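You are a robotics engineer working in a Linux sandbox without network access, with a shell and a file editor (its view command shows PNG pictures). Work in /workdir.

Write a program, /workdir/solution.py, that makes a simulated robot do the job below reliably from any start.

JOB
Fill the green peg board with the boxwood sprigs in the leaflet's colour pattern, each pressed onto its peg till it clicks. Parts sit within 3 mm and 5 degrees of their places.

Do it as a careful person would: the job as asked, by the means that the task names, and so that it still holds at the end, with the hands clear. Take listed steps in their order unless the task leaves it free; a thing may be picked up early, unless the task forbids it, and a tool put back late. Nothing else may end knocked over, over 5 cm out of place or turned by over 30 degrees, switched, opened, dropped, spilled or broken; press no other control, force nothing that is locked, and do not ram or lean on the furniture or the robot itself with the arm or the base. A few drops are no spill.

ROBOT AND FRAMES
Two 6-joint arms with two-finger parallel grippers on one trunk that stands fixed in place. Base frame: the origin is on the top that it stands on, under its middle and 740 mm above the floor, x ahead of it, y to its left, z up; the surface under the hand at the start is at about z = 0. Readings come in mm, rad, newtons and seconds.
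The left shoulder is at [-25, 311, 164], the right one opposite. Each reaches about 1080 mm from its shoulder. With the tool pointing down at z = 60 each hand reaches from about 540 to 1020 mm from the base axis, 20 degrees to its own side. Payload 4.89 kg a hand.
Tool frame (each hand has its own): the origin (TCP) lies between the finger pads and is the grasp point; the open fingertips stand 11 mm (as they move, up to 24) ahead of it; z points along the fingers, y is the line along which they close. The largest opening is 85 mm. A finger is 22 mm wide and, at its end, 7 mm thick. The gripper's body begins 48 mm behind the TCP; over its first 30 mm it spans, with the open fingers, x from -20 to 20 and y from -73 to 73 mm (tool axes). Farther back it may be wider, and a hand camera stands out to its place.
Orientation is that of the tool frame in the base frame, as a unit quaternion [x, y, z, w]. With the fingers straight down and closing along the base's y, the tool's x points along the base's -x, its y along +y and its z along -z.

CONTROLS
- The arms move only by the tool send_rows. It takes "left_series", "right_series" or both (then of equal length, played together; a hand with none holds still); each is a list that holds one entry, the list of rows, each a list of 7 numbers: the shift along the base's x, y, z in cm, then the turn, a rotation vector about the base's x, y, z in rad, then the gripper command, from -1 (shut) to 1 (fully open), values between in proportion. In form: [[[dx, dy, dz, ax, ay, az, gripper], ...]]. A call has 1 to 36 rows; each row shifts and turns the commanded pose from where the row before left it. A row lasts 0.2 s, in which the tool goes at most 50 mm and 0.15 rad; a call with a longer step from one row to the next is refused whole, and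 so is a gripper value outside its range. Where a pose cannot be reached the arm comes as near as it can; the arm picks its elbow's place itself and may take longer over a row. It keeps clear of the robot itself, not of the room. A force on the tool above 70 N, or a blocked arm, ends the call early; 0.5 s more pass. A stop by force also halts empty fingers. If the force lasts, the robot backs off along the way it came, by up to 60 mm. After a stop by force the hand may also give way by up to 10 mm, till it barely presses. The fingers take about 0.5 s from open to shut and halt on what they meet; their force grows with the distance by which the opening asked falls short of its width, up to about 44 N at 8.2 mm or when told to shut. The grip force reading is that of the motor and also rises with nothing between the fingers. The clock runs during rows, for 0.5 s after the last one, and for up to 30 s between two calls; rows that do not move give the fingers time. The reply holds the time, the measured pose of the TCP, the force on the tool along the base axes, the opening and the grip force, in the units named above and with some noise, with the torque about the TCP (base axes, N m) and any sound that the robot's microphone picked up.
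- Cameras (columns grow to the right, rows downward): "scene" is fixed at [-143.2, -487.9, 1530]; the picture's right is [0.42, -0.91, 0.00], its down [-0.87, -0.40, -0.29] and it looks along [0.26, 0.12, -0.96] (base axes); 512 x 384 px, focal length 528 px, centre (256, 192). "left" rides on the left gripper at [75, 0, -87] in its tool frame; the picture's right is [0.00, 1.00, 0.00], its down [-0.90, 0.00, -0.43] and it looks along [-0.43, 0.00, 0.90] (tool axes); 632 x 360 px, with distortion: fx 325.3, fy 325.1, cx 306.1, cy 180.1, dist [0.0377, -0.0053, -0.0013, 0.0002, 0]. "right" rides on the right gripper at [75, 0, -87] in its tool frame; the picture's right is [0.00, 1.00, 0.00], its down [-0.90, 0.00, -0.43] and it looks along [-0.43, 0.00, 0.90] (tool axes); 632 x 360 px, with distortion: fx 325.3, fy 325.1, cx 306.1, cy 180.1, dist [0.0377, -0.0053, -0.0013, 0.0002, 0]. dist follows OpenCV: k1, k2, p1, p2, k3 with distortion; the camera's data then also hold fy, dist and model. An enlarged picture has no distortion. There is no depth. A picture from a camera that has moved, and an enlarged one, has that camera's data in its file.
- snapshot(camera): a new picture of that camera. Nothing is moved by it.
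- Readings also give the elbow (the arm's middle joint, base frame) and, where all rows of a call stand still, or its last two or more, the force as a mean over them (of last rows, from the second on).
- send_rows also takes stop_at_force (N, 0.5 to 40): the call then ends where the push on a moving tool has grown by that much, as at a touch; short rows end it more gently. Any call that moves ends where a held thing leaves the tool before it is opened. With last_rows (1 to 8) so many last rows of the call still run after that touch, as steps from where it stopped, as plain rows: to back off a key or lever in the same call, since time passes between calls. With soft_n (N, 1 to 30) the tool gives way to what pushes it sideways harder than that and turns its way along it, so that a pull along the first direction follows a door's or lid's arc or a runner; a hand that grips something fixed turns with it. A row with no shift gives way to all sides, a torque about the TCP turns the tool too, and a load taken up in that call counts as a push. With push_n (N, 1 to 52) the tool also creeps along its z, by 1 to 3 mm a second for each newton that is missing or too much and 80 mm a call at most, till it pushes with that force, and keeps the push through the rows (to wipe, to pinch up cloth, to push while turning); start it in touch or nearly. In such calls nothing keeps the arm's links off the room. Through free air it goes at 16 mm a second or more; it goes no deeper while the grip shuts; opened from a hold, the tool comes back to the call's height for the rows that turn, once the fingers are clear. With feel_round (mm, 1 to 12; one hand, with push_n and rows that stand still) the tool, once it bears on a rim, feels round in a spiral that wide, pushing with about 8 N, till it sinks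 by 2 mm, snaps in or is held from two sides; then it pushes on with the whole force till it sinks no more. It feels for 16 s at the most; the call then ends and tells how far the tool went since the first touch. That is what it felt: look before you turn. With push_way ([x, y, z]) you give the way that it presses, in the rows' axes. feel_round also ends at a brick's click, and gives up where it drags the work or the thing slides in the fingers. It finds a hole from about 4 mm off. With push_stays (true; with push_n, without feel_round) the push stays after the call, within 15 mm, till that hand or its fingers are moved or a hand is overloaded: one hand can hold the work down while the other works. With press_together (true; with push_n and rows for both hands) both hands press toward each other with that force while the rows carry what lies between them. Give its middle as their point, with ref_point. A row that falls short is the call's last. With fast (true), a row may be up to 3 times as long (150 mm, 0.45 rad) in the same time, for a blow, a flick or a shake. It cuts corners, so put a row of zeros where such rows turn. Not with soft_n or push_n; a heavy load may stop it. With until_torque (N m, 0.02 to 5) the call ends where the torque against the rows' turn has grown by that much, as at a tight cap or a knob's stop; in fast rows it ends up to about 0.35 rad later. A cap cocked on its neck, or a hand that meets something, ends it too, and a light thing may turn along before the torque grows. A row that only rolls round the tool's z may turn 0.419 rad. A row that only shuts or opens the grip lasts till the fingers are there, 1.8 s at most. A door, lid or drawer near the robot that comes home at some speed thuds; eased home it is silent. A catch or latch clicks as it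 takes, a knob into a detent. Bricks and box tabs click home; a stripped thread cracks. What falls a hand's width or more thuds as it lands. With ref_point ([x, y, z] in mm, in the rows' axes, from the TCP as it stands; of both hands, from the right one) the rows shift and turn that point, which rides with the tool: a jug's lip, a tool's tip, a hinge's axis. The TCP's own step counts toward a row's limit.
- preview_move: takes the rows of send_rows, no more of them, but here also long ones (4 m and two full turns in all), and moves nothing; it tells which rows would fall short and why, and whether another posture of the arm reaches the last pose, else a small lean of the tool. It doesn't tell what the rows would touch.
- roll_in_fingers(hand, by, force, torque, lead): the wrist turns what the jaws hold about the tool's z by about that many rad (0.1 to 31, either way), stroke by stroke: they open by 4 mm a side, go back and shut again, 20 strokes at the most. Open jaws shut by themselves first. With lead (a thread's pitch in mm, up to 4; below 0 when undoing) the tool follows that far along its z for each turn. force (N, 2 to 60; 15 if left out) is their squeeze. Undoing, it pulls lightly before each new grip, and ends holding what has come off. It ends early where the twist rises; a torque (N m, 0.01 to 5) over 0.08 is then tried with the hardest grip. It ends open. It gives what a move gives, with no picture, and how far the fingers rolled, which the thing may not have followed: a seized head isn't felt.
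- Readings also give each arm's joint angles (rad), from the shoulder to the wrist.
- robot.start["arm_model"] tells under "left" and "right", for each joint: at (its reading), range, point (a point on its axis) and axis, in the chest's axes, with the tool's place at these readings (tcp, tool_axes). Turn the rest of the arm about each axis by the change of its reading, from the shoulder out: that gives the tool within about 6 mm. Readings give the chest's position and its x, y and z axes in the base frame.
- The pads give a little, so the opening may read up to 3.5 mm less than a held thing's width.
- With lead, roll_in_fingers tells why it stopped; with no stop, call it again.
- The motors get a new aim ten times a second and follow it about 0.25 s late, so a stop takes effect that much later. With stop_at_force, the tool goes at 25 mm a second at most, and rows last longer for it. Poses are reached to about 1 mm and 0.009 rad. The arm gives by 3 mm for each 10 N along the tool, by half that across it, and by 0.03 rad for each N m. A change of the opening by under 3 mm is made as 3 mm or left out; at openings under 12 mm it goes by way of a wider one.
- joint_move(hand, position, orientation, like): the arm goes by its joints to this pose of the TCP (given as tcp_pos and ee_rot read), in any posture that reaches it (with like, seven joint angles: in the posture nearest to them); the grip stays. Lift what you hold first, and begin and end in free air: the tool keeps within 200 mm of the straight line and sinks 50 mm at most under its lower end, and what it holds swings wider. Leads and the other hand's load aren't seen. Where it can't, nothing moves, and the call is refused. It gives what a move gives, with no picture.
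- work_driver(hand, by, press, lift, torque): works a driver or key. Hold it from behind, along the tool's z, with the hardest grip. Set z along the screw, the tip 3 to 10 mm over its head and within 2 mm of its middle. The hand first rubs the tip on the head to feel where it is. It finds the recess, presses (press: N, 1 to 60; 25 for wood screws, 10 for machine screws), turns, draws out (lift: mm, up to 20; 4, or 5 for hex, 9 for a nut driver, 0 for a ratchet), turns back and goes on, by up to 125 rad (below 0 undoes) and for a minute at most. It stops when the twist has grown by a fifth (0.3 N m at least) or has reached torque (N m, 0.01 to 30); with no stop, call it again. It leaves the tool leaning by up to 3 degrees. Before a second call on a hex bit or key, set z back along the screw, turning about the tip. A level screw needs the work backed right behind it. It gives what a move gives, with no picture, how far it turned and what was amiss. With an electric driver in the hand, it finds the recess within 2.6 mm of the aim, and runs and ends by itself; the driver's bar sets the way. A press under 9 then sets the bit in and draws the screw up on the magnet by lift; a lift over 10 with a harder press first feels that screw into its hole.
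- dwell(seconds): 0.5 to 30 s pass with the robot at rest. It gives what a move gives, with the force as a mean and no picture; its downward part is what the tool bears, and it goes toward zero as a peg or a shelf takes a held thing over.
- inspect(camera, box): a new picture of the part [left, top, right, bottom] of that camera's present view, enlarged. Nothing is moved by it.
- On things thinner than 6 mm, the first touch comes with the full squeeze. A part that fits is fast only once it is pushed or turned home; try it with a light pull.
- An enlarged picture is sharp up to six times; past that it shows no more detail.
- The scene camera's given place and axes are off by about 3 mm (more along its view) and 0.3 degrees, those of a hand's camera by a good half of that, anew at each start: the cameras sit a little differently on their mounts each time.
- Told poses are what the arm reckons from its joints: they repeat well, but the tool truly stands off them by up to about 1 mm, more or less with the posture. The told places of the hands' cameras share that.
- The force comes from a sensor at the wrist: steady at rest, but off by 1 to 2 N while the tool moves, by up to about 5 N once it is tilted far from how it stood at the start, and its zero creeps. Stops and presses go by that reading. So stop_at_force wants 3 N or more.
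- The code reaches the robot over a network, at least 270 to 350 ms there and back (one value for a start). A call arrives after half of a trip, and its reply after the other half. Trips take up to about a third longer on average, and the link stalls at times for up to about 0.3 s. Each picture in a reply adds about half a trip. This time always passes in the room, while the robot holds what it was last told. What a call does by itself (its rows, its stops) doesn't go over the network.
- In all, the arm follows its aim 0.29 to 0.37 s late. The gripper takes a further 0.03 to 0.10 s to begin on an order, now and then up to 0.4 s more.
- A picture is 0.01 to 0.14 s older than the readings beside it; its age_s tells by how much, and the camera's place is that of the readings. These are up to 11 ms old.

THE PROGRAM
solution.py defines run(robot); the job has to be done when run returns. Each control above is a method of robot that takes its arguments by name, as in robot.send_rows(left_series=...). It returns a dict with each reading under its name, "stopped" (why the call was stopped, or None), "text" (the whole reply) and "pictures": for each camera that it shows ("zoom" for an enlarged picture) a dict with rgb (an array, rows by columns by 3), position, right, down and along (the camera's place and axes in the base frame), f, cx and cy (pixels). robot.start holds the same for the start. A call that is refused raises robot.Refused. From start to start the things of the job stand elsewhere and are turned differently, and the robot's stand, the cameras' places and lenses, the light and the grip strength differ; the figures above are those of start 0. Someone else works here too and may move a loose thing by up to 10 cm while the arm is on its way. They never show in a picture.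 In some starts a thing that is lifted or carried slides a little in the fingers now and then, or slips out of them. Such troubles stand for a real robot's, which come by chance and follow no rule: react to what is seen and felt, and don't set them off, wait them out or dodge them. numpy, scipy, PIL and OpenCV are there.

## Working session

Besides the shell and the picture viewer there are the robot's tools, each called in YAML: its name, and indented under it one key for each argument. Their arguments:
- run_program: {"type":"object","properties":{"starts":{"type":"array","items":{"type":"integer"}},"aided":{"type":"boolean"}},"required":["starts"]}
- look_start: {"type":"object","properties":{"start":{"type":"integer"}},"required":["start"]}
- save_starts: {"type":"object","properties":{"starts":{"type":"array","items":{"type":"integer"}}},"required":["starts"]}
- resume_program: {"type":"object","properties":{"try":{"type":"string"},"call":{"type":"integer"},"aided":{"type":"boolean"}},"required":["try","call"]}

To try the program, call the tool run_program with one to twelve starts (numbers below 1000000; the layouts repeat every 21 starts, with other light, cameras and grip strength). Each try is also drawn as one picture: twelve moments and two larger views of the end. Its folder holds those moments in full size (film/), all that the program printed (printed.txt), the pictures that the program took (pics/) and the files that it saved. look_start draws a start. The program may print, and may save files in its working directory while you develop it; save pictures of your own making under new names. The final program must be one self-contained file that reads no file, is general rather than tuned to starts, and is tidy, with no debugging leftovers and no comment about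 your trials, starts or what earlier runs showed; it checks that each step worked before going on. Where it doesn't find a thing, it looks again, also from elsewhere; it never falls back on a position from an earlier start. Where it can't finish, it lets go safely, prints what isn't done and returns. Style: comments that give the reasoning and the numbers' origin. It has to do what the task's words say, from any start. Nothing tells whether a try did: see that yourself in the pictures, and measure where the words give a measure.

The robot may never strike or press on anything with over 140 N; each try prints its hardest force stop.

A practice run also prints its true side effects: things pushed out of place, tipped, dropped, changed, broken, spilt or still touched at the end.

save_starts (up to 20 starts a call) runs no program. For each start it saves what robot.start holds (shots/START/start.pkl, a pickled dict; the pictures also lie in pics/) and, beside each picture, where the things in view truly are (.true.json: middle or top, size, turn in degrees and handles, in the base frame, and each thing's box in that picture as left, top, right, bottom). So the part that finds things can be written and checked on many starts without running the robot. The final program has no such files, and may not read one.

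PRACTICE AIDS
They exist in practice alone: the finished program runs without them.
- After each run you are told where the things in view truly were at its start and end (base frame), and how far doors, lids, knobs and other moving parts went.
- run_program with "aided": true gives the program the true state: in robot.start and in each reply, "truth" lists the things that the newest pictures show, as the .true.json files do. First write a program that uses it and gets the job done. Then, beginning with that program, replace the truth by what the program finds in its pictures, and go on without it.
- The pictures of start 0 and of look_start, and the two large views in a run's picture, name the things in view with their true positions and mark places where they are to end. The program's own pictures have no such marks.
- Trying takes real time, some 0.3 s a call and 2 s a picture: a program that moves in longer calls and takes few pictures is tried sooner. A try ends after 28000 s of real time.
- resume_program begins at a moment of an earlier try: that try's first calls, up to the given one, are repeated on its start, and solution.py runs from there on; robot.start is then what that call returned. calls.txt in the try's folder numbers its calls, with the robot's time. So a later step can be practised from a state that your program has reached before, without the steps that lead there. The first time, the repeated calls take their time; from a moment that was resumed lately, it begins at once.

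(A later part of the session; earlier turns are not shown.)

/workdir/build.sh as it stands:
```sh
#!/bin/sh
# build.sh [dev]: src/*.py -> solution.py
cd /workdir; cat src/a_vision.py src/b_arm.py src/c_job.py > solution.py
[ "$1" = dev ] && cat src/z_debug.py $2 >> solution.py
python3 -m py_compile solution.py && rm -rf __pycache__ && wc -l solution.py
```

run_program:
  starts: [1000,1001,1002,1003,1004,1005,1006,1007,1008,1009,1010,1011]

```text
start 1000: the program ran to its end; ended at 854 s after 470 calls; force stops 0; side effects: none; picture: runs/040_start1000/film.png
truly, at the start (base frame, mm): boxwood sprig middle [417.0, -624.0, 23.0], turned -173.0 degrees; boxwood sprig middle [441.0, -792.0, 23.0], turned -9.0 degrees; boxwood sprig middle [115.0, -2.0, 23.0], turned 103.0 degrees; boxwood sprig middle [109.0, -677.0, 23.0], turned -121.0 degrees; boxwood sprig middle [186.0, -643.0, 23.0], turned -96.0 degrees; boxwood sprig middle [475.0, 15.0, 23.0], turned -168.0 degrees; boxwood sprig middle [545.0, -711.0, 23.0], turned 90.0 degrees; boxwood sprig middle [80.0, -765.0, 23.0], turned 36.0 degrees; boxwood sprig middle [364.0, -826.0, 23.0], turned -25.0 degrees; boxwood sprig middle [457.0, -714.0, 23.0], turned -56.0 degrees; boxwood sprig middle [360.0, -714.0, 23.0], turned 141.0 degrees; boxwood sprig middle [235.0, -727.0, 23.0], turned -122.0 degrees; boxwood sprig middle [655.0, -692.0, 23.0], turned -58.0 degrees; boxwood sprig middle [270.0, -625.0, 23.0], turned 102.0 degrees; boxwood sprig middle [84.0, -205.0, 23.0], turned 164.0 degrees; boxwood leaflet middle [582.0, -348.0, 133.0], turned -90.0 degrees
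truly, at the end (base frame, mm): boxwood sprig middle [327.0, -366.0, 39.0], turned -130.0 degrees; boxwood sprig middle [420.0, -538.0, 39.0], turned 15.0 degrees; boxwood sprig middle [421.0, -367.0, 39.0], turned 28.0 degrees; boxwood sprig middle [232.0, -479.0, 39.0], turned -45.0 degrees; boxwood sprig middle [326.0, -480.0, 39.0], turned -48.0 degrees; boxwood sprig middle [374.0, -452.0, 39.0], turned 141.0 degrees; boxwood sprig middle [374.0, -395.0, 39.0], turned 123.0 degrees; boxwood sprig middle [232.0, -536.0, 39.0], turned 85.0 degrees; boxwood sprig middle [279.0, -508.0, 39.0], turned 6.0 degrees; boxwood sprig middle [373.0, -509.0, 39.0], turned -41.0 degrees; boxwood sprig middle [233.0, -365.0, 39.0], turned -152.0 degrees; boxwood sprig middle [327.0, -423.0, 39.0], turned -62.0 degrees; boxwood sprig middle [280.0, -451.0, 39.0], turned 20.0 degrees; boxwood sprig middle [280.0, -394.0, 39.0], turned -19.0 degrees; boxwood sprig middle [420.0, -481.0, 39.0], turned 137.0 degrees; boxwood sprig middle [326.0, -537.0, 39.0], turned -86.0 degrees

start 1001: the program ran to its end; ended at 857 s after 481 calls; force stops 0; side effects: none; picture: runs/040_start1001/film.png
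truly, at the start (base frame, mm): boxwood sprig middle [317.0, -825.0, 23.0], turned -71.0 degrees; boxwood sprig middle [499.0, -769.0, 23.0], turned 102.0 degrees; boxwood sprig middle [432.0, 6.0, 23.0], turned -39.0 degrees; boxwood sprig middle [381.0, -630.0, 23.0], turned 22.0 degrees; boxwood sprig middle [265.0, -741.0, 23.0], turned -121.0 degrees; boxwood sprig middle [274.0, -58.0, 23.0], turned 41.0 degrees; boxwood sprig middle [501.0, -631.0, 23.0], turned 134.0 degrees; boxwood sprig middle [598.0, -689.0, 23.0], turned 114.0 degrees; boxwood sprig middle [373.0, -707.0, 23.0], turned 88.0 degrees; boxwood sprig middle [415.0, -789.0, 23.0], turned -98.0 degrees; boxwood sprig middle [176.0, -810.0, 23.0], turned 90.0 degrees; boxwood sprig middle [133.0, -693.0, 23.0], turned -134.0 degrees; boxwood sprig middle [397.0, -256.0, 23.0], turned -37.0 degrees; boxwood sprig middle [610.0, -784.0, 23.0], turned -116.0 degrees; boxwood sprig middle [134.0, -555.0, 23.0], turned 129.0 degrees; boxwood sprig middle [156.0, -233.0, 23.0], turned -31.0 degrees
truly, at the end (base frame, mm): boxwood sprig middle [322.0, -524.0, 39.0], turned -36.0 degrees; boxwood sprig middle [228.0, -524.0, 39.0], turned 106.0 degrees; boxwood sprig middle [416.0, -524.0, 39.0], turned -105.0 degrees; boxwood sprig middle [229.0, -353.0, 39.0], turned 76.0 degrees; boxwood sprig middle [276.0, -381.0, 39.0], turned -54.0 degrees; boxwood sprig middle [370.0, -439.0, 39.0], turned -23.0 degrees; boxwood sprig middle [275.0, -495.0, 39.0], turned 137.0 degrees; boxwood sprig middle [323.0, -353.0, 39.0], turned 156.0 degrees; boxwood sprig middle [369.0, -496.0, 39.0], turned 117.0 degrees; boxwood sprig middle [323.0, -410.0, 39.0], turned -51.0 degrees; boxwood sprig middle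 [417.0, -410.0, 39.0], turned 158.0 degrees; boxwood sprig middle [370.0, -382.0, 39.0], turned -56.0 degrees; boxwood sprig middle [276.0, -438.0, 39.0], turned -69.0 degrees; boxwood sprig middle [323.0, -467.0, 39.0], turned -95.0 degrees; boxwood sprig middle [229.0, -410.0, 39.0], turned -166.0 degrees; boxwood sprig middle [229.0, -467.0, 39.0], turned -112.0 degrees

start 1002: the program ran to its end; ended at 819 s after 479 calls; force stops 0; side effects: none; picture: runs/040_start1002/film.png
truly, at the start (base frame, mm): boxwood sprig middle [432.0, -629.0, 23.0], turned -78.0 degrees; boxwood sprig middle [614.0, -701.0, 23.0], turned 107.0 degrees; boxwood sprig middle [404.0, -12.0, 23.0], turned 180.0 degrees; boxwood sprig middle [344.0, -630.0, 23.0], turned 23.0 degrees; boxwood sprig middle [264.0, -693.0, 23.0], turned -106.0 degrees; boxwood sprig middle [210.0, -201.0, 23.0], turned 24.0 degrees; boxwood sprig middle [263.0, -612.0, 23.0], turned -90.0 degrees; boxwood sprig middle [424.0, -710.0, 23.0], turned -52.0 degrees; boxwood sprig middle [367.0, -802.0, 23.0], turned 86.0 degrees; boxwood sprig middle [517.0, -730.0, 23.0], turned 49.0 degrees; boxwood sprig middle [344.0, -710.0, 23.0], turned 144.0 degrees; boxwood sprig middle [139.0, -834.0, 23.0], turned -129.0 degrees; boxwood sprig middle [351.0, -241.0, 23.0], turned -84.0 degrees; boxwood sprig middle [565.0, -812.0, 23.0], turned -102.0 degrees; boxwood sprig middle [100.0, -690.0, 23.0], turned 157.0 degrees; boxwood sprig middle [131.0, 91.0, 23.0], turned 59.0 degrees
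truly, at the end (base frame, mm): boxwood sprig middle [407.0, -527.0, 39.0], turned -59.0 degrees; boxwood sprig middle [220.0, -411.0, 39.0], turned 88.0 degrees; boxwood sprig middle [408.0, -470.0, 39.0], turned 127.0 degrees; boxwood sprig middle [219.0, -525.0, 39.0], turned 31.0 degrees; boxwood sprig middle [267.0, -497.0, 39.0], turned -65.0 degrees; boxwood sprig middle [361.0, -441.0, 39.0], turned -31.0 degrees; boxwood sprig middle [362.0, -384.0, 39.0], turned -39.0 degrees; boxwood sprig middle [221.0, -354.0, 39.0], turned 13.0 degrees; boxwood sprig middle [268.0, -383.0, 39.0], turned 145.0 degrees; boxwood sprig middle [314.0, -469.0, 39.0], turned 70.0 degrees; boxwood sprig middle [315.0, -355.0, 39.0], turned -156.0 degrees; boxwood sprig middle [314.0, -412.0, 39.0], turned -53.0 degrees; boxwood sprig middle [267.0, -440.0, 39.0], turned -123.0 degrees; boxwood sprig middle [361.0, -498.0, 39.0], turned -77.0 degrees; boxwood sprig middle [408.0, -413.0, 39.0], turned -116.0 degrees; boxwood sprig middle [409.0, -356.0, 39.0], turned -16.0 degrees

start 1003: the program ran to its end; ended at 849 s after 477 calls; force stops 0; side effects: none; picture: runs/040_start1003/film.png
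truly, at the start (base frame, mm): boxwood sprig middle [504.0, -630.0, 23.0], turned -177.0 degrees; boxwood sprig middle [505.0, -799.0, 23.0], turned -175.0 degrees; boxwood sprig middle [418.0, -187.0, 23.0], turned 44.0 degrees; boxwood sprig middle [597.0, -801.0, 23.0], turned 152.0 degrees; boxwood sprig middle [148.0, -289.0, 23.0], turned -6.0 degrees; boxwood sprig middle [427.0, -821.0, 23.0], turned 123.0 degrees; boxwood sprig middle [433.0, -621.0, 23.0], turned -101.0 degrees; boxwood sprig middle [264.0, -752.0, 23.0], turned -24.0 degrees; boxwood sprig middle [637.0, -673.0, 23.0], turned -33.0 degrees; boxwood sprig middle [374.0, -714.0, 23.0], turned 168.0 degrees; boxwood sprig middle [168.0, -755.0, 23.0], turned 63.0 degrees; boxwood sprig middle [114.0, -57.0, 23.0], turned 125.0 degrees; boxwood sprig middle [484.0, -713.0, 23.0], turned -150.0 degrees; boxwood sprig middle [354.0, -629.0, 23.0], turned 65.0 degrees; boxwood sprig middle [219.0, -172.0, 23.0], turned -39.0 degrees; boxwood sprig middle [453.0, -51.0, 23.0], turned -78.0 degrees
truly, at the end (base frame, mm): boxwood sprig middle [409.0, -355.0, 39.0], turned -142.0 degrees; boxwood sprig middle [316.0, -527.0, 39.0], turned -157.0 degrees; boxwood sprig middle [409.0, -412.0, 39.0], turned 11.0 degrees; boxwood sprig middle [221.0, -413.0, 39.0], turned -6.0 degrees; boxwood sprig middle [268.0, -384.0, 39.0], turned -160.0 degrees; boxwood sprig middle [269.0, -441.0, 39.0], turned -68.0 degrees; boxwood sprig middle [362.0, -384.0, 39.0], turned 179.0 degrees; boxwood sprig middle [410.0, -469.0, 39.0], turned -81.0 degrees; boxwood sprig middle [315.0, -413.0, 39.0], turned 31.0 degrees; boxwood sprig middle [363.0, -498.0, 39.0], turned -23.0 degrees; boxwood sprig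 middle [222.0, -527.0, 39.0], turned 174.0 degrees; boxwood sprig middle [316.0, -470.0, 39.0], turned 124.0 degrees; boxwood sprig middle [363.0, -441.0, 39.0], turned 42.0 degrees; boxwood sprig middle [269.0, -498.0, 39.0], turned -136.0 degrees; boxwood sprig middle [222.0, -470.0, 39.0], turned 83.0 degrees; boxwood sprig middle [315.0, -356.0, 39.0], turned -84.0 degrees

start 1004: the program ran to its end; ended at 940 s after 581 calls; force stops 0; side effects: none; picture: runs/040_start1004/film.png
truly, at the start (base frame, mm): boxwood sprig middle [567.0, -626.0, 23.0], turned -173.0 degrees; boxwood sprig middle [431.0, -798.0, 23.0], turned 141.0 degrees; boxwood sprig middle [382.0, -80.0, 23.0], turned 99.0 degrees; boxwood sprig middle [344.0, -630.0, 23.0], turned 23.0 degrees; boxwood sprig middle [142.0, -642.0, 23.0], turned 83.0 degrees; boxwood sprig middle [340.0, -188.0, 23.0], turned -156.0 degrees; boxwood sprig middle [466.0, -635.0, 23.0], turned -79.0 degrees; boxwood sprig middle [611.0, -736.0, 23.0], turned -154.0 degrees; boxwood sprig middle [330.0, -813.0, 23.0], turned -45.0 degrees; boxwood sprig middle [521.0, -721.0, 23.0], turned 59.0 degrees; boxwood sprig middle [358.0, -709.0, 23.0], turned 153.0 degrees; boxwood sprig middle [125.0, -726.0, 23.0], turned 2.0 degrees; boxwood sprig middle [489.0, -66.0, 23.0], turned 3.0 degrees; boxwood sprig middle [568.0, -833.0, 23.0], turned -34.0 degrees; boxwood sprig middle [260.0, -702.0, 23.0], turned -14.0 degrees; boxwood sprig middle [164.0, -239.0, 23.0], turned 30.0 degrees
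truly, at the end (base frame, mm): boxwood sprig middle [224.0, -361.0, 39.0], turned -78.0 degrees; boxwood sprig middle [224.0, -532.0, 39.0], turned 156.0 degrees; boxwood sprig middle [224.0, -418.0, 39.0], turned 49.0 degrees; boxwood sprig middle [412.0, -532.0, 39.0], turned 47.0 degrees; boxwood sprig middle [365.0, -389.0, 39.0], turned 160.0 degrees; boxwood sprig middle [365.0, -446.0, 39.0], turned 166.0 degrees; boxwood sprig middle [318.0, -475.0, 39.0], turned -60.0 degrees; boxwood sprig middle [318.0, -361.0, 39.0], turned -112.0 degrees; boxwood sprig middle [318.0, -418.0, 39.0], turned 11.0 degrees; boxwood sprig middle [271.0, -390.0, 39.0], turned 101.0 degrees; boxwood sprig middle [318.0, -532.0, 39.0], turned 174.0 degrees; boxwood sprig middle [271.0, -504.0, 39.0], turned 61.0 degrees; boxwood sprig middle [271.0, -447.0, 39.0], turned -46.0 degrees; boxwood sprig middle [365.0, -503.0, 39.0], turned -5.0 degrees; boxwood sprig middle [412.0, -361.0, 39.0], turned 56.0 degrees; boxwood sprig middle [224.0, -475.0, 39.0], turned -27.0 degrees

start 1005: the program ran to its end; ended at 939 s after 497 calls; force stops 0; side effects: none; picture: runs/040_start1005/film.png
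truly, at the start (base frame, mm): boxwood sprig middle [552.0, -623.0, 23.0], turned -163.0 degrees; boxwood sprig middle [399.0, -789.0, 23.0], turned -21.0 degrees; boxwood sprig middle [332.0, -122.0, 23.0], turned 84.0 degrees; boxwood sprig middle [338.0, -630.0, 23.0], turned 40.0 degrees; boxwood sprig middle [238.0, -636.0, 23.0], turned -154.0 degrees; boxwood sprig middle [425.0, -631.0, 23.0], turned -59.0 degrees; boxwood sprig middle [273.0, -835.0, 23.0], turned -147.0 degrees; boxwood sprig middle [459.0, -875.0, 23.0], turned -83.0 degrees; boxwood sprig middle [502.0, -731.0, 23.0], turned 73.0 degrees; boxwood sprig middle [550.0, -829.0, 23.0], turned -128.0 degrees; boxwood sprig middle [91.0, -636.0, 23.0], turned -48.0 degrees; boxwood sprig middle [63.0, -284.0, 23.0], turned 121.0 degrees; boxwood sprig middle [657.0, -689.0, 23.0], turned -139.0 degrees; boxwood sprig middle [249.0, -753.0, 23.0], turned -4.0 degrees; boxwood sprig middle [109.0, -60.0, 23.0], turned 121.0 degrees; boxwood sprig middle [363.0, -207.0, 23.0], turned 111.0 degrees
truly, at the end (base frame, mm): boxwood sprig middle [216.0, -415.0, 39.0], turned -168.0 degrees; boxwood sprig middle [216.0, -358.0, 39.0], turned 48.0 degrees; boxwood sprig middle [405.0, -528.0, 39.0], turned 20.0 degrees; boxwood sprig middle [404.0, -357.0, 39.0], turned 93.0 degrees; boxwood sprig middle [357.0, -386.0, 39.0], turned -93.0 degrees; boxwood sprig middle [357.0, -443.0, 39.0], turned 61.0 degrees; boxwood sprig middle [357.0, -500.0, 39.0], turned -40.0 degrees; boxwood sprig middle [217.0, -529.0, 39.0], turned -115.0 degrees; boxwood sprig middle [310.0, -471.0, 39.0], turned -44.0 degrees; boxwood sprig middle [310.0, -414.0, 39.0], turned 109.0 degrees; boxwood sprig middle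 [216.0, -472.0, 39.0], turned -78.0 degrees; boxwood sprig middle [263.0, -386.0, 39.0], turned 39.0 degrees; boxwood sprig middle [263.0, -443.0, 39.0], turned 23.0 degrees; boxwood sprig middle [263.0, -500.0, 39.0], turned -137.0 degrees; boxwood sprig middle [311.0, -528.0, 39.0], turned 33.0 degrees; boxwood sprig middle [404.0, -414.0, 39.0], turned 44.0 degrees

start 1006: the program ran to its end; ended at 1084 s after 634 calls; force stops 0; side effects: none; picture: runs/040_start1006/film.png
truly, at the start (base frame, mm): boxwood sprig middle [505.0, -531.0, 23.0], turned -174.0 degrees; boxwood sprig middle [434.0, -694.0, 23.0], turned 112.0 degrees; boxwood sprig middle [457.0, -9.0, 23.0], turned 166.0 degrees; boxwood sprig middle [128.0, -558.0, 23.0], turned -109.0 degrees; boxwood sprig middle [335.0, -664.0, 23.0], turned -148.0 degrees; boxwood sprig middle [362.0, -4.0, 23.0], turned 166.0 degrees; boxwood sprig middle [422.0, -521.0, 23.0], turned -55.0 degrees; boxwood sprig middle [424.0, -610.0, 23.0], turned -52.0 degrees; boxwood sprig middle [348.0, -755.0, 23.0], turned 155.0 degrees; boxwood sprig middle [625.0, -543.0, 23.0], turned 37.0 degrees; boxwood sprig middle [585.0, -663.0, 23.0], turned 7.0 degrees; boxwood sprig middle [237.0, -557.0, 23.0], turned -161.0 degrees; boxwood sprig middle [327.0, -140.0, 23.0], turned -80.0 degrees; boxwood sprig middle [521.0, -742.0, 23.0], turned -28.0 degrees; boxwood sprig middle [144.0, -651.0, 23.0], turned -65.0 degrees; boxwood sprig middle [135.0, -260.0, 23.0], turned -137.0 degrees
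truly, at the end (base frame, mm): boxwood sprig middle [409.0, -434.0, 39.0], turned 180.0 degrees; boxwood sprig middle [407.0, -320.0, 39.0], turned 167.0 degrees; boxwood sprig middle [315.0, -435.0, 39.0], turned 115.0 degrees; boxwood sprig middle [221.0, -436.0, 39.0], turned -51.0 degrees; boxwood sprig middle [360.0, -292.0, 39.0], turned -83.0 degrees; boxwood sprig middle [267.0, -350.0, 39.0], turned 133.0 degrees; boxwood sprig middle [314.0, -378.0, 39.0], turned 127.0 degrees; boxwood sprig middle [408.0, -377.0, 39.0], turned -18.0 degrees; boxwood sprig middle [313.0, -321.0, 39.0], turned -134.0 degrees; boxwood sprig middle [267.0, -407.0, 39.0], turned 85.0 degrees; boxwood sprig middle [219.0, -322.0, 39.0], turned 93.0 degrees; boxwood sprig middle [266.0, -293.0, 39.0], turned -92.0 degrees; boxwood sprig middle [361.0, -349.0, 39.0], turned -113.0 degrees; boxwood sprig middle [361.0, -406.0, 39.0], turned 12.0 degrees; boxwood sprig middle [313.0, -264.0, 39.0], turned 39.0 degrees; boxwood sprig middle [220.0, -379.0, 39.0], turned 171.0 degrees

start 1007: the program ran to its end; ended at 845 s after 464 calls; force stops 0; side effects: none; picture: runs/040_start1007/film.png
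truly, at the start (base frame, mm): boxwood sprig middle [513.0, -663.0, 23.0], turned 163.0 degrees; boxwood sprig middle [94.0, -708.0, 23.0], turned 37.0 degrees; boxwood sprig middle [225.0, 132.0, 23.0], turned -76.0 degrees; boxwood sprig middle [316.0, -632.0, 23.0], turned 9.0 degrees; boxwood sprig middle [262.0, -750.0, 23.0], turned -89.0 degrees; boxwood sprig middle [442.0, -176.0, 23.0], turned 123.0 degrees; boxwood sprig middle [419.0, -626.0, 23.0], turned -79.0 degrees; boxwood sprig middle [620.0, -783.0, 23.0], turned 64.0 degrees; boxwood sprig middle [409.0, -828.0, 23.0], turned -42.0 degrees; boxwood sprig middle [421.0, -710.0, 23.0], turned 178.0 degrees; boxwood sprig middle [344.0, -729.0, 23.0], turned 164.0 degrees; boxwood sprig middle [175.0, -756.0, 23.0], turned -177.0 degrees; boxwood sprig middle [218.0, -210.0, 23.0], turned -102.0 degrees; boxwood sprig middle [539.0, -779.0, 23.0], turned 19.0 degrees; boxwood sprig middle [276.0, -101.0, 23.0], turned 33.0 degrees; boxwood sprig middle [462.0, -263.0, 23.0], turned -101.0 degrees
truly, at the end (base frame, mm): boxwood sprig middle [320.0, -532.0, 39.0], turned 168.0 degrees; boxwood sprig middle [413.0, -418.0, 39.0], turned 121.0 degrees; boxwood sprig middle [414.0, -475.0, 39.0], turned -157.0 degrees; boxwood sprig middle [413.0, -361.0, 39.0], turned 58.0 degrees; boxwood sprig middle [319.0, -419.0, 39.0], turned -29.0 degrees; boxwood sprig middle [272.0, -447.0, 39.0], turned 84.0 degrees; boxwood sprig middle [366.0, -390.0, 39.0], turned -44.0 degrees; boxwood sprig middle [226.0, -533.0, 39.0], turned 108.0 degrees; boxwood sprig middle [367.0, -504.0, 39.0], turned -6.0 degrees; boxwood sprig middle [320.0, -475.0, 39.0], turned -155.0 degrees; boxwood sprig middle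 [226.0, -476.0, 39.0], turned -166.0 degrees; boxwood sprig middle [273.0, -504.0, 39.0], turned -127.0 degrees; boxwood sprig middle [366.0, -447.0, 39.0], turned -159.0 degrees; boxwood sprig middle [272.0, -390.0, 39.0], turned 65.0 degrees; boxwood sprig middle [225.0, -419.0, 39.0], turned -138.0 degrees; boxwood sprig middle [414.0, -532.0, 39.0], turned -41.0 degrees

start 1008: the program ran to its end; ended at 973 s after 533 calls; force stops 0; side effects: none; picture: runs/040_start1008/film.png
truly, at the start (base frame, mm): boxwood sprig middle [515.0, -554.0, 23.0], turned -155.0 degrees; boxwood sprig middle [437.0, -662.0, 23.0], turned 134.0 degrees; boxwood sprig middle [421.0, -29.0, 23.0], turned -145.0 degrees; boxwood sprig middle [344.0, -530.0, 23.0], turned 23.0 degrees; boxwood sprig middle [324.0, -613.0, 23.0], turned -97.0 degrees; boxwood sprig middle [314.0, 53.0, 23.0], turned -164.0 degrees; boxwood sprig middle [431.0, -546.0, 23.0], turned -56.0 degrees; boxwood sprig middle [227.0, -661.0, 23.0], turned 84.0 degrees; boxwood sprig middle [352.0, -722.0, 23.0], turned -30.0 degrees; boxwood sprig middle [551.0, -633.0, 23.0], turned 165.0 degrees; boxwood sprig middle [154.0, -565.0, 23.0], turned -144.0 degrees; boxwood sprig middle [98.0, -728.0, 23.0], turned 40.0 degrees; boxwood sprig middle [191.0, -30.0, 23.0], turned 21.0 degrees; boxwood sprig middle [633.0, -656.0, 23.0], turned -64.0 degrees; boxwood sprig middle [247.0, -557.0, 23.0], turned 160.0 degrees; boxwood sprig middle [552.0, 12.0, 23.0], turned 63.0 degrees
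truly, at the end (base frame, mm): boxwood sprig middle [226.0, -379.0, 39.0], turned -83.0 degrees; boxwood sprig middle [320.0, -435.0, 39.0], turned 167.0 degrees; boxwood sprig middle [319.0, -264.0, 39.0], turned -158.0 degrees; boxwood sprig middle [413.0, -264.0, 39.0], turned 70.0 degrees; boxwood sprig middle [319.0, -321.0, 39.0], turned -40.0 degrees; boxwood sprig middle [367.0, -350.0, 39.0], turned 148.0 degrees; boxwood sprig middle [272.0, -293.0, 39.0], turned -6.0 degrees; boxwood sprig middle [225.0, -322.0, 39.0], turned 169.0 degrees; boxwood sprig middle [367.0, -407.0, 39.0], turned 15.0 degrees; boxwood sprig middle [320.0, -378.0, 39.0], turned -161.0 degrees; boxwood sprig middle [226.0, -436.0, 39.0], turned -92.0 degrees; boxwood sprig middle [273.0, -407.0, 39.0], turned 122.0 degrees; boxwood sprig middle [273.0, -350.0, 39.0], turned -29.0 degrees; boxwood sprig middle [366.0, -293.0, 39.0], turned 14.0 degrees; boxwood sprig middle [225.0, -265.0, 39.0], turned -127.0 degrees; boxwood sprig middle [413.0, -321.0, 39.0], turned 116.0 degrees

start 1009: the program ran to its end; ended at 870 s after 498 calls; force stops 0; side effects: none; picture: runs/040_start1009/film.png
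truly, at the start (base frame, mm): boxwood sprig middle [500.0, -746.0, 23.0], turned 116.0 degrees; boxwood sprig middle [64.0, -672.0, 23.0], turned -49.0 degrees; boxwood sprig middle [234.0, -78.0, 23.0], turned -128.0 degrees; boxwood sprig middle [352.0, -623.0, 23.0], turned 27.0 degrees; boxwood sprig middle [157.0, -693.0, 23.0], turned -106.0 degrees; boxwood sprig middle [331.0, -228.0, 23.0], turned -78.0 degrees; boxwood sprig middle [651.0, -736.0, 23.0], turned 18.0 degrees; boxwood sprig middle [432.0, -618.0, 23.0], turned 92.0 degrees; boxwood sprig middle [342.0, -790.0, 23.0], turned -64.0 degrees; boxwood sprig middle [495.0, -840.0, 23.0], turned -90.0 degrees; boxwood sprig middle [401.0, -709.0, 23.0], turned 131.0 degrees; boxwood sprig middle [255.0, -803.0, 23.0], turned -171.0 degrees; boxwood sprig middle [225.0, -208.0, 23.0], turned 128.0 degrees; boxwood sprig middle [508.0, -615.0, 23.0], turned -178.0 degrees; boxwood sprig middle [229.0, -628.0, 23.0], turned 88.0 degrees; boxwood sprig middle [342.0, -40.0, 23.0], turned -95.0 degrees
truly, at the end (base frame, mm): boxwood sprig middle [220.0, -524.0, 39.0], turned 120.0 degrees; boxwood sprig middle [219.0, -353.0, 39.0], turned 65.0 degrees; boxwood sprig middle [219.0, -410.0, 39.0], turned 172.0 degrees; boxwood sprig middle [407.0, -351.0, 39.0], turned 73.0 degrees; boxwood sprig middle [360.0, -380.0, 39.0], turned -30.0 degrees; boxwood sprig middle [360.0, -437.0, 39.0], turned -118.0 degrees; boxwood sprig middle [361.0, -494.0, 39.0], turned 63.0 degrees; boxwood sprig middle [408.0, -522.0, 39.0], turned 103.0 degrees; boxwood sprig middle [313.0, -466.0, 39.0], turned -23.0 degrees; boxwood sprig middle [266.0, -381.0, 39.0], turned -41.0 degrees; boxwood sprig middle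 [219.0, -467.0, 39.0], turned 154.0 degrees; boxwood sprig middle [313.0, -409.0, 39.0], turned -106.0 degrees; boxwood sprig middle [266.0, -438.0, 39.0], turned 71.0 degrees; boxwood sprig middle [267.0, -495.0, 39.0], turned -175.0 degrees; boxwood sprig middle [407.0, -465.0, 39.0], turned 131.0 degrees; boxwood sprig middle [313.0, -352.0, 39.0], turned -134.0 degrees

start 1010: the program ran to its end; ended at 884 s after 480 calls; force stops 0; side effects: none; picture: runs/040_start1010/film.png
truly, at the start (base frame, mm): boxwood sprig middle [447.0, -633.0, 23.0], turned -68.0 degrees; boxwood sprig middle [662.0, -758.0, 23.0], turned 71.0 degrees; boxwood sprig middle [468.0, 56.0, 23.0], turned -57.0 degrees; boxwood sprig middle [344.0, -630.0, 23.0], turned 23.0 degrees; boxwood sprig middle [264.0, -710.0, 23.0], turned -118.0 degrees; boxwood sprig middle [374.0, -3.0, 23.0], turned 172.0 degrees; boxwood sprig middle [600.0, -602.0, 23.0], turned 107.0 degrees; boxwood sprig middle [169.0, -749.0, 23.0], turned 84.0 degrees; boxwood sprig middle [279.0, -795.0, 23.0], turned 146.0 degrees; boxwood sprig middle [432.0, -715.0, 23.0], turned 76.0 degrees; boxwood sprig middle [344.0, -710.0, 23.0], turned 144.0 degrees; boxwood sprig middle [134.0, -523.0, 23.0], turned -16.0 degrees; boxwood sprig middle [390.0, -262.0, 23.0], turned 11.0 degrees; boxwood sprig middle [439.0, -790.0, 23.0], turned 88.0 degrees; boxwood sprig middle [236.0, -630.0, 23.0], turned 157.0 degrees; boxwood sprig middle [349.0, -104.0, 23.0], turned -169.0 degrees
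truly, at the end (base frame, mm): boxwood sprig middle [415.0, -528.0, 39.0], turned -63.0 degrees; boxwood sprig middle [228.0, -413.0, 39.0], turned 159.0 degrees; boxwood sprig middle [227.0, -527.0, 39.0], turned -139.0 degrees; boxwood sprig middle [415.0, -471.0, 39.0], turned 57.0 degrees; boxwood sprig middle [369.0, -385.0, 39.0], turned -57.0 degrees; boxwood sprig middle [368.0, -442.0, 39.0], turned 114.0 degrees; boxwood sprig middle [274.0, -499.0, 39.0], turned 60.0 degrees; boxwood sprig middle [228.0, -356.0, 39.0], turned 176.0 degrees; boxwood sprig middle [322.0, -413.0, 39.0], turned -153.0 degrees; boxwood sprig middle [368.0, -499.0, 39.0], turned 103.0 degrees; boxwood sprig middle [227.0, -470.0, 39.0], turned 173.0 degrees; boxwood sprig middle [275.0, -385.0, 39.0], turned 54.0 degrees; boxwood sprig middle [274.0, -442.0, 39.0], turned -21.0 degrees; boxwood sprig middle [321.0, -470.0, 39.0], turned 123.0 degrees; boxwood sprig middle [416.0, -414.0, 39.0], turned -152.0 degrees; boxwood sprig middle [322.0, -356.0, 39.0], turned 157.0 degrees

start 1011: the program ran to its end; ended at 992 s after 522 calls; force stops 0; side effects: none; picture: runs/040_start1011/film.png
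truly, at the start (base frame, mm): boxwood sprig middle [601.0, -653.0, 23.0], turned -84.0 degrees; boxwood sprig middle [45.0, -735.0, 23.0], turned -58.0 degrees; boxwood sprig middle [159.0, 37.0, 23.0], turned 123.0 degrees; boxwood sprig middle [344.0, -630.0, 23.0], turned 23.0 degrees; boxwood sprig middle [173.0, -652.0, 23.0], turned 8.0 degrees; boxwood sprig middle [521.0, -58.0, 23.0], turned -160.0 degrees; boxwood sprig middle [451.0, -627.0, 23.0], turned -56.0 degrees; boxwood sprig middle [424.0, -710.0, 23.0], turned -52.0 degrees; boxwood sprig middle [258.0, -803.0, 23.0], turned -47.0 degrees; boxwood sprig middle [514.0, -714.0, 23.0], turned 60.0 degrees; boxwood sprig middle [344.0, -710.0, 23.0], turned 144.0 degrees; boxwood sprig middle [359.0, -798.0, 23.0], turned 167.0 degrees; boxwood sprig middle [141.0, -203.0, 23.0], turned -77.0 degrees; boxwood sprig middle [571.0, -801.0, 23.0], turned 116.0 degrees; boxwood sprig middle [249.0, -652.0, 23.0], turned -72.0 degrees; boxwood sprig middle [233.0, -176.0, 23.0], turned 70.0 degrees
truly, at the end (base frame, mm): boxwood sprig middle [423.0, -465.0, 39.0], turned -70.0 degrees; boxwood sprig middle [235.0, -520.0, 39.0], turned 13.0 degrees; boxwood sprig middle [331.0, -350.0, 39.0], turned 60.0 degrees; boxwood sprig middle [424.0, -408.0, 39.0], turned 65.0 degrees; boxwood sprig middle [330.0, -407.0, 39.0], turned 74.0 degrees; boxwood sprig middle [377.0, -436.0, 39.0], turned 156.0 degrees; boxwood sprig middle [329.0, -464.0, 39.0], turned -37.0 degrees; boxwood sprig middle [236.0, -406.0, 39.0], turned -2.0 degrees; boxwood sprig middle [378.0, -379.0, 39.0], turned 16.0 degrees; boxwood sprig middle [282.0, -492.0, 39.0], turned 70.0 degrees; boxwood sprig middle [235.0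, -463.0, 39.0], turned 176.0 degrees; boxwood sprig middle [376.0, -493.0, 39.0], turned -149.0 degrees; boxwood sprig middle [283.0, -435.0, 39.0], turned -159.0 degrees; boxwood sprig middle [284.0, -378.0, 39.0], turned 156.0 degrees; boxwood sprig middle [237.0, -349.0, 39.0], turned -4.0 degrees; boxwood sprig middle [423.0, -522.0, 39.0], turned -7.0 degrees
```

```bash
cd /workdir; python3 tmp/sum.py -q runs/040_* | grep -v -E "CHECK_BOARD$|REAL" | sed 's/Board(.*mount.*\] //' | cut -c1-400
```

```text
== runs/040_start1000
 ggggywygyygywygggg n=18 
== runs/040_start1001
 ggggywygyygywygggg n=18 
fill 1: Lgreen[ 176. -809.] T lean0.00 dev [-0.2 0.01] probes7(1.4,-0.7) snap@5.1
== runs/040_start1002
 ggggywygyygywygggg n=18 
fill 9: Lyellow[ 264. -692.] Tfail STAND_UP S[[ 213.6 -754. 23. ] tilt 0 az 0] Lyellow[ 517. -730.] T lean0.00 dev [-1.78 0.78] probes1(0.6,0.2) snap@6.1
== runs/040_start1003
 ggggywygyygywygggg n=18 
== runs/040_start1004
 ggggywygyygywygggg n=18 
fill 16: Lgreen[ 163. -240.] T PUT Lgreen[ 218.75 -200.32] T lean0.26 STOP#424: the held thing left the tool; dev< sight_peg None GATHER S[[ 334.13 -122.76 24. ] tilt 48 az 60, [414.13 -60.76 24. ] tilt 48 az 15] STAND_UP S[[ 335.73 -102.36 21. ] tilt 124 az 15, [394.13 -86.76 21. ] tilt 124 az -165] liftTrue PUT S[[ 304.45 -148.11 24. ] tilt 48 az -105] liftTrue PUT S[[ 298.86 -140.6 23. ] tilt 0
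== runs/040_start1005
 ggggywygyygywygggg n=18 
== runs/040_start1006
 ggggywygyygywygggg n=18 
fill 9: Lyellow[ 421. -521.] T lean0.00 STOP#171: the held thing left the tool; dev< sight_peg None GATHER S[[ 469.38 -505.6 21. ] tilt 124 az 165] STAND_UP S[[ 468.58 -508.8 21. ] tilt 124 az 165] liftTrue PUT S[[ 380.23 -539.41 24. ] tilt 48 az 135] liftTrue PUT S[[ 386.86 -540.82 23. ] tilt 0 az 0] Lyellow[ 384.86 -540.82] T lean0.00 STOP#258: the held thing left the tool; dev< sight_peg None G
== runs/040_start1007
 ggggywygyygywygggg n=18 
== runs/040_start1008
 ggggywygyygywygggg n=18 
fill 11: Lyellow[ 97. -728.] Tfail STAND_UP S[] Lyellow[ 430. -546.] T lean0.00 dev [ 0.07 -0.05] probes1(-0.2,0.1) snap@7.6
== runs/040_start1009
 ggggywygyygywygggg n=18 
fill 6: Lyellow[ 495. -839.] Tfail STAND_UP S[[ 563. -843.4 23. ] tilt 0 az 0] Lyellow[ 651. -736.] T lean0.00 dev [-0.1 0.03] probes2(2.0,-0.2) snap@6.4
== runs/040_start1010
 ggggywygyygywygggg n=18 
== runs/040_start1011
 ggggywygyygywygggg n=18 
fill 6: Lyellow[ 574. -800.] Tfail STAND_UP S[[ 638. -790.8 23. ] tilt 0 az 0] Lyellow[ 361. -798.] T lean0.00 dev [0.34 1.75] probes5(-1.6,-0.2) snap@8.9
fill 0: Lgreen[ 402. -219.] T lean0.00 dev [-0.76 -0.82] probes8(2.9,0.1) snap@2.9
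fill 2: Lgreen[ 603. -652.] T lean0.00 dev [ 1.51 -0.4 ] probes5(-2.1,0.2) snap@5.7
```

```bash
cd /workdir && ./build.sh && wc -l solution.py && awk 'length>120' solution.py | wc -l && grep -n -i -E "debug|trial|start [0-9]|TODO|open\(|imwrite|pickle" solution.py | head -20; python3 -m pyflakes solution.py 2>&1 | head
```

```text
1400 solution.py
1400 solution.py
0
732:    def in_the_open(self, pose):
745:        leave, enter = self.in_the_open(start), self.in_the_open(end)
885:        spot = self.in_the_open(pose_at(outline.place, HOVER, 0, 0))
python3.13: No module named pyflakes
```

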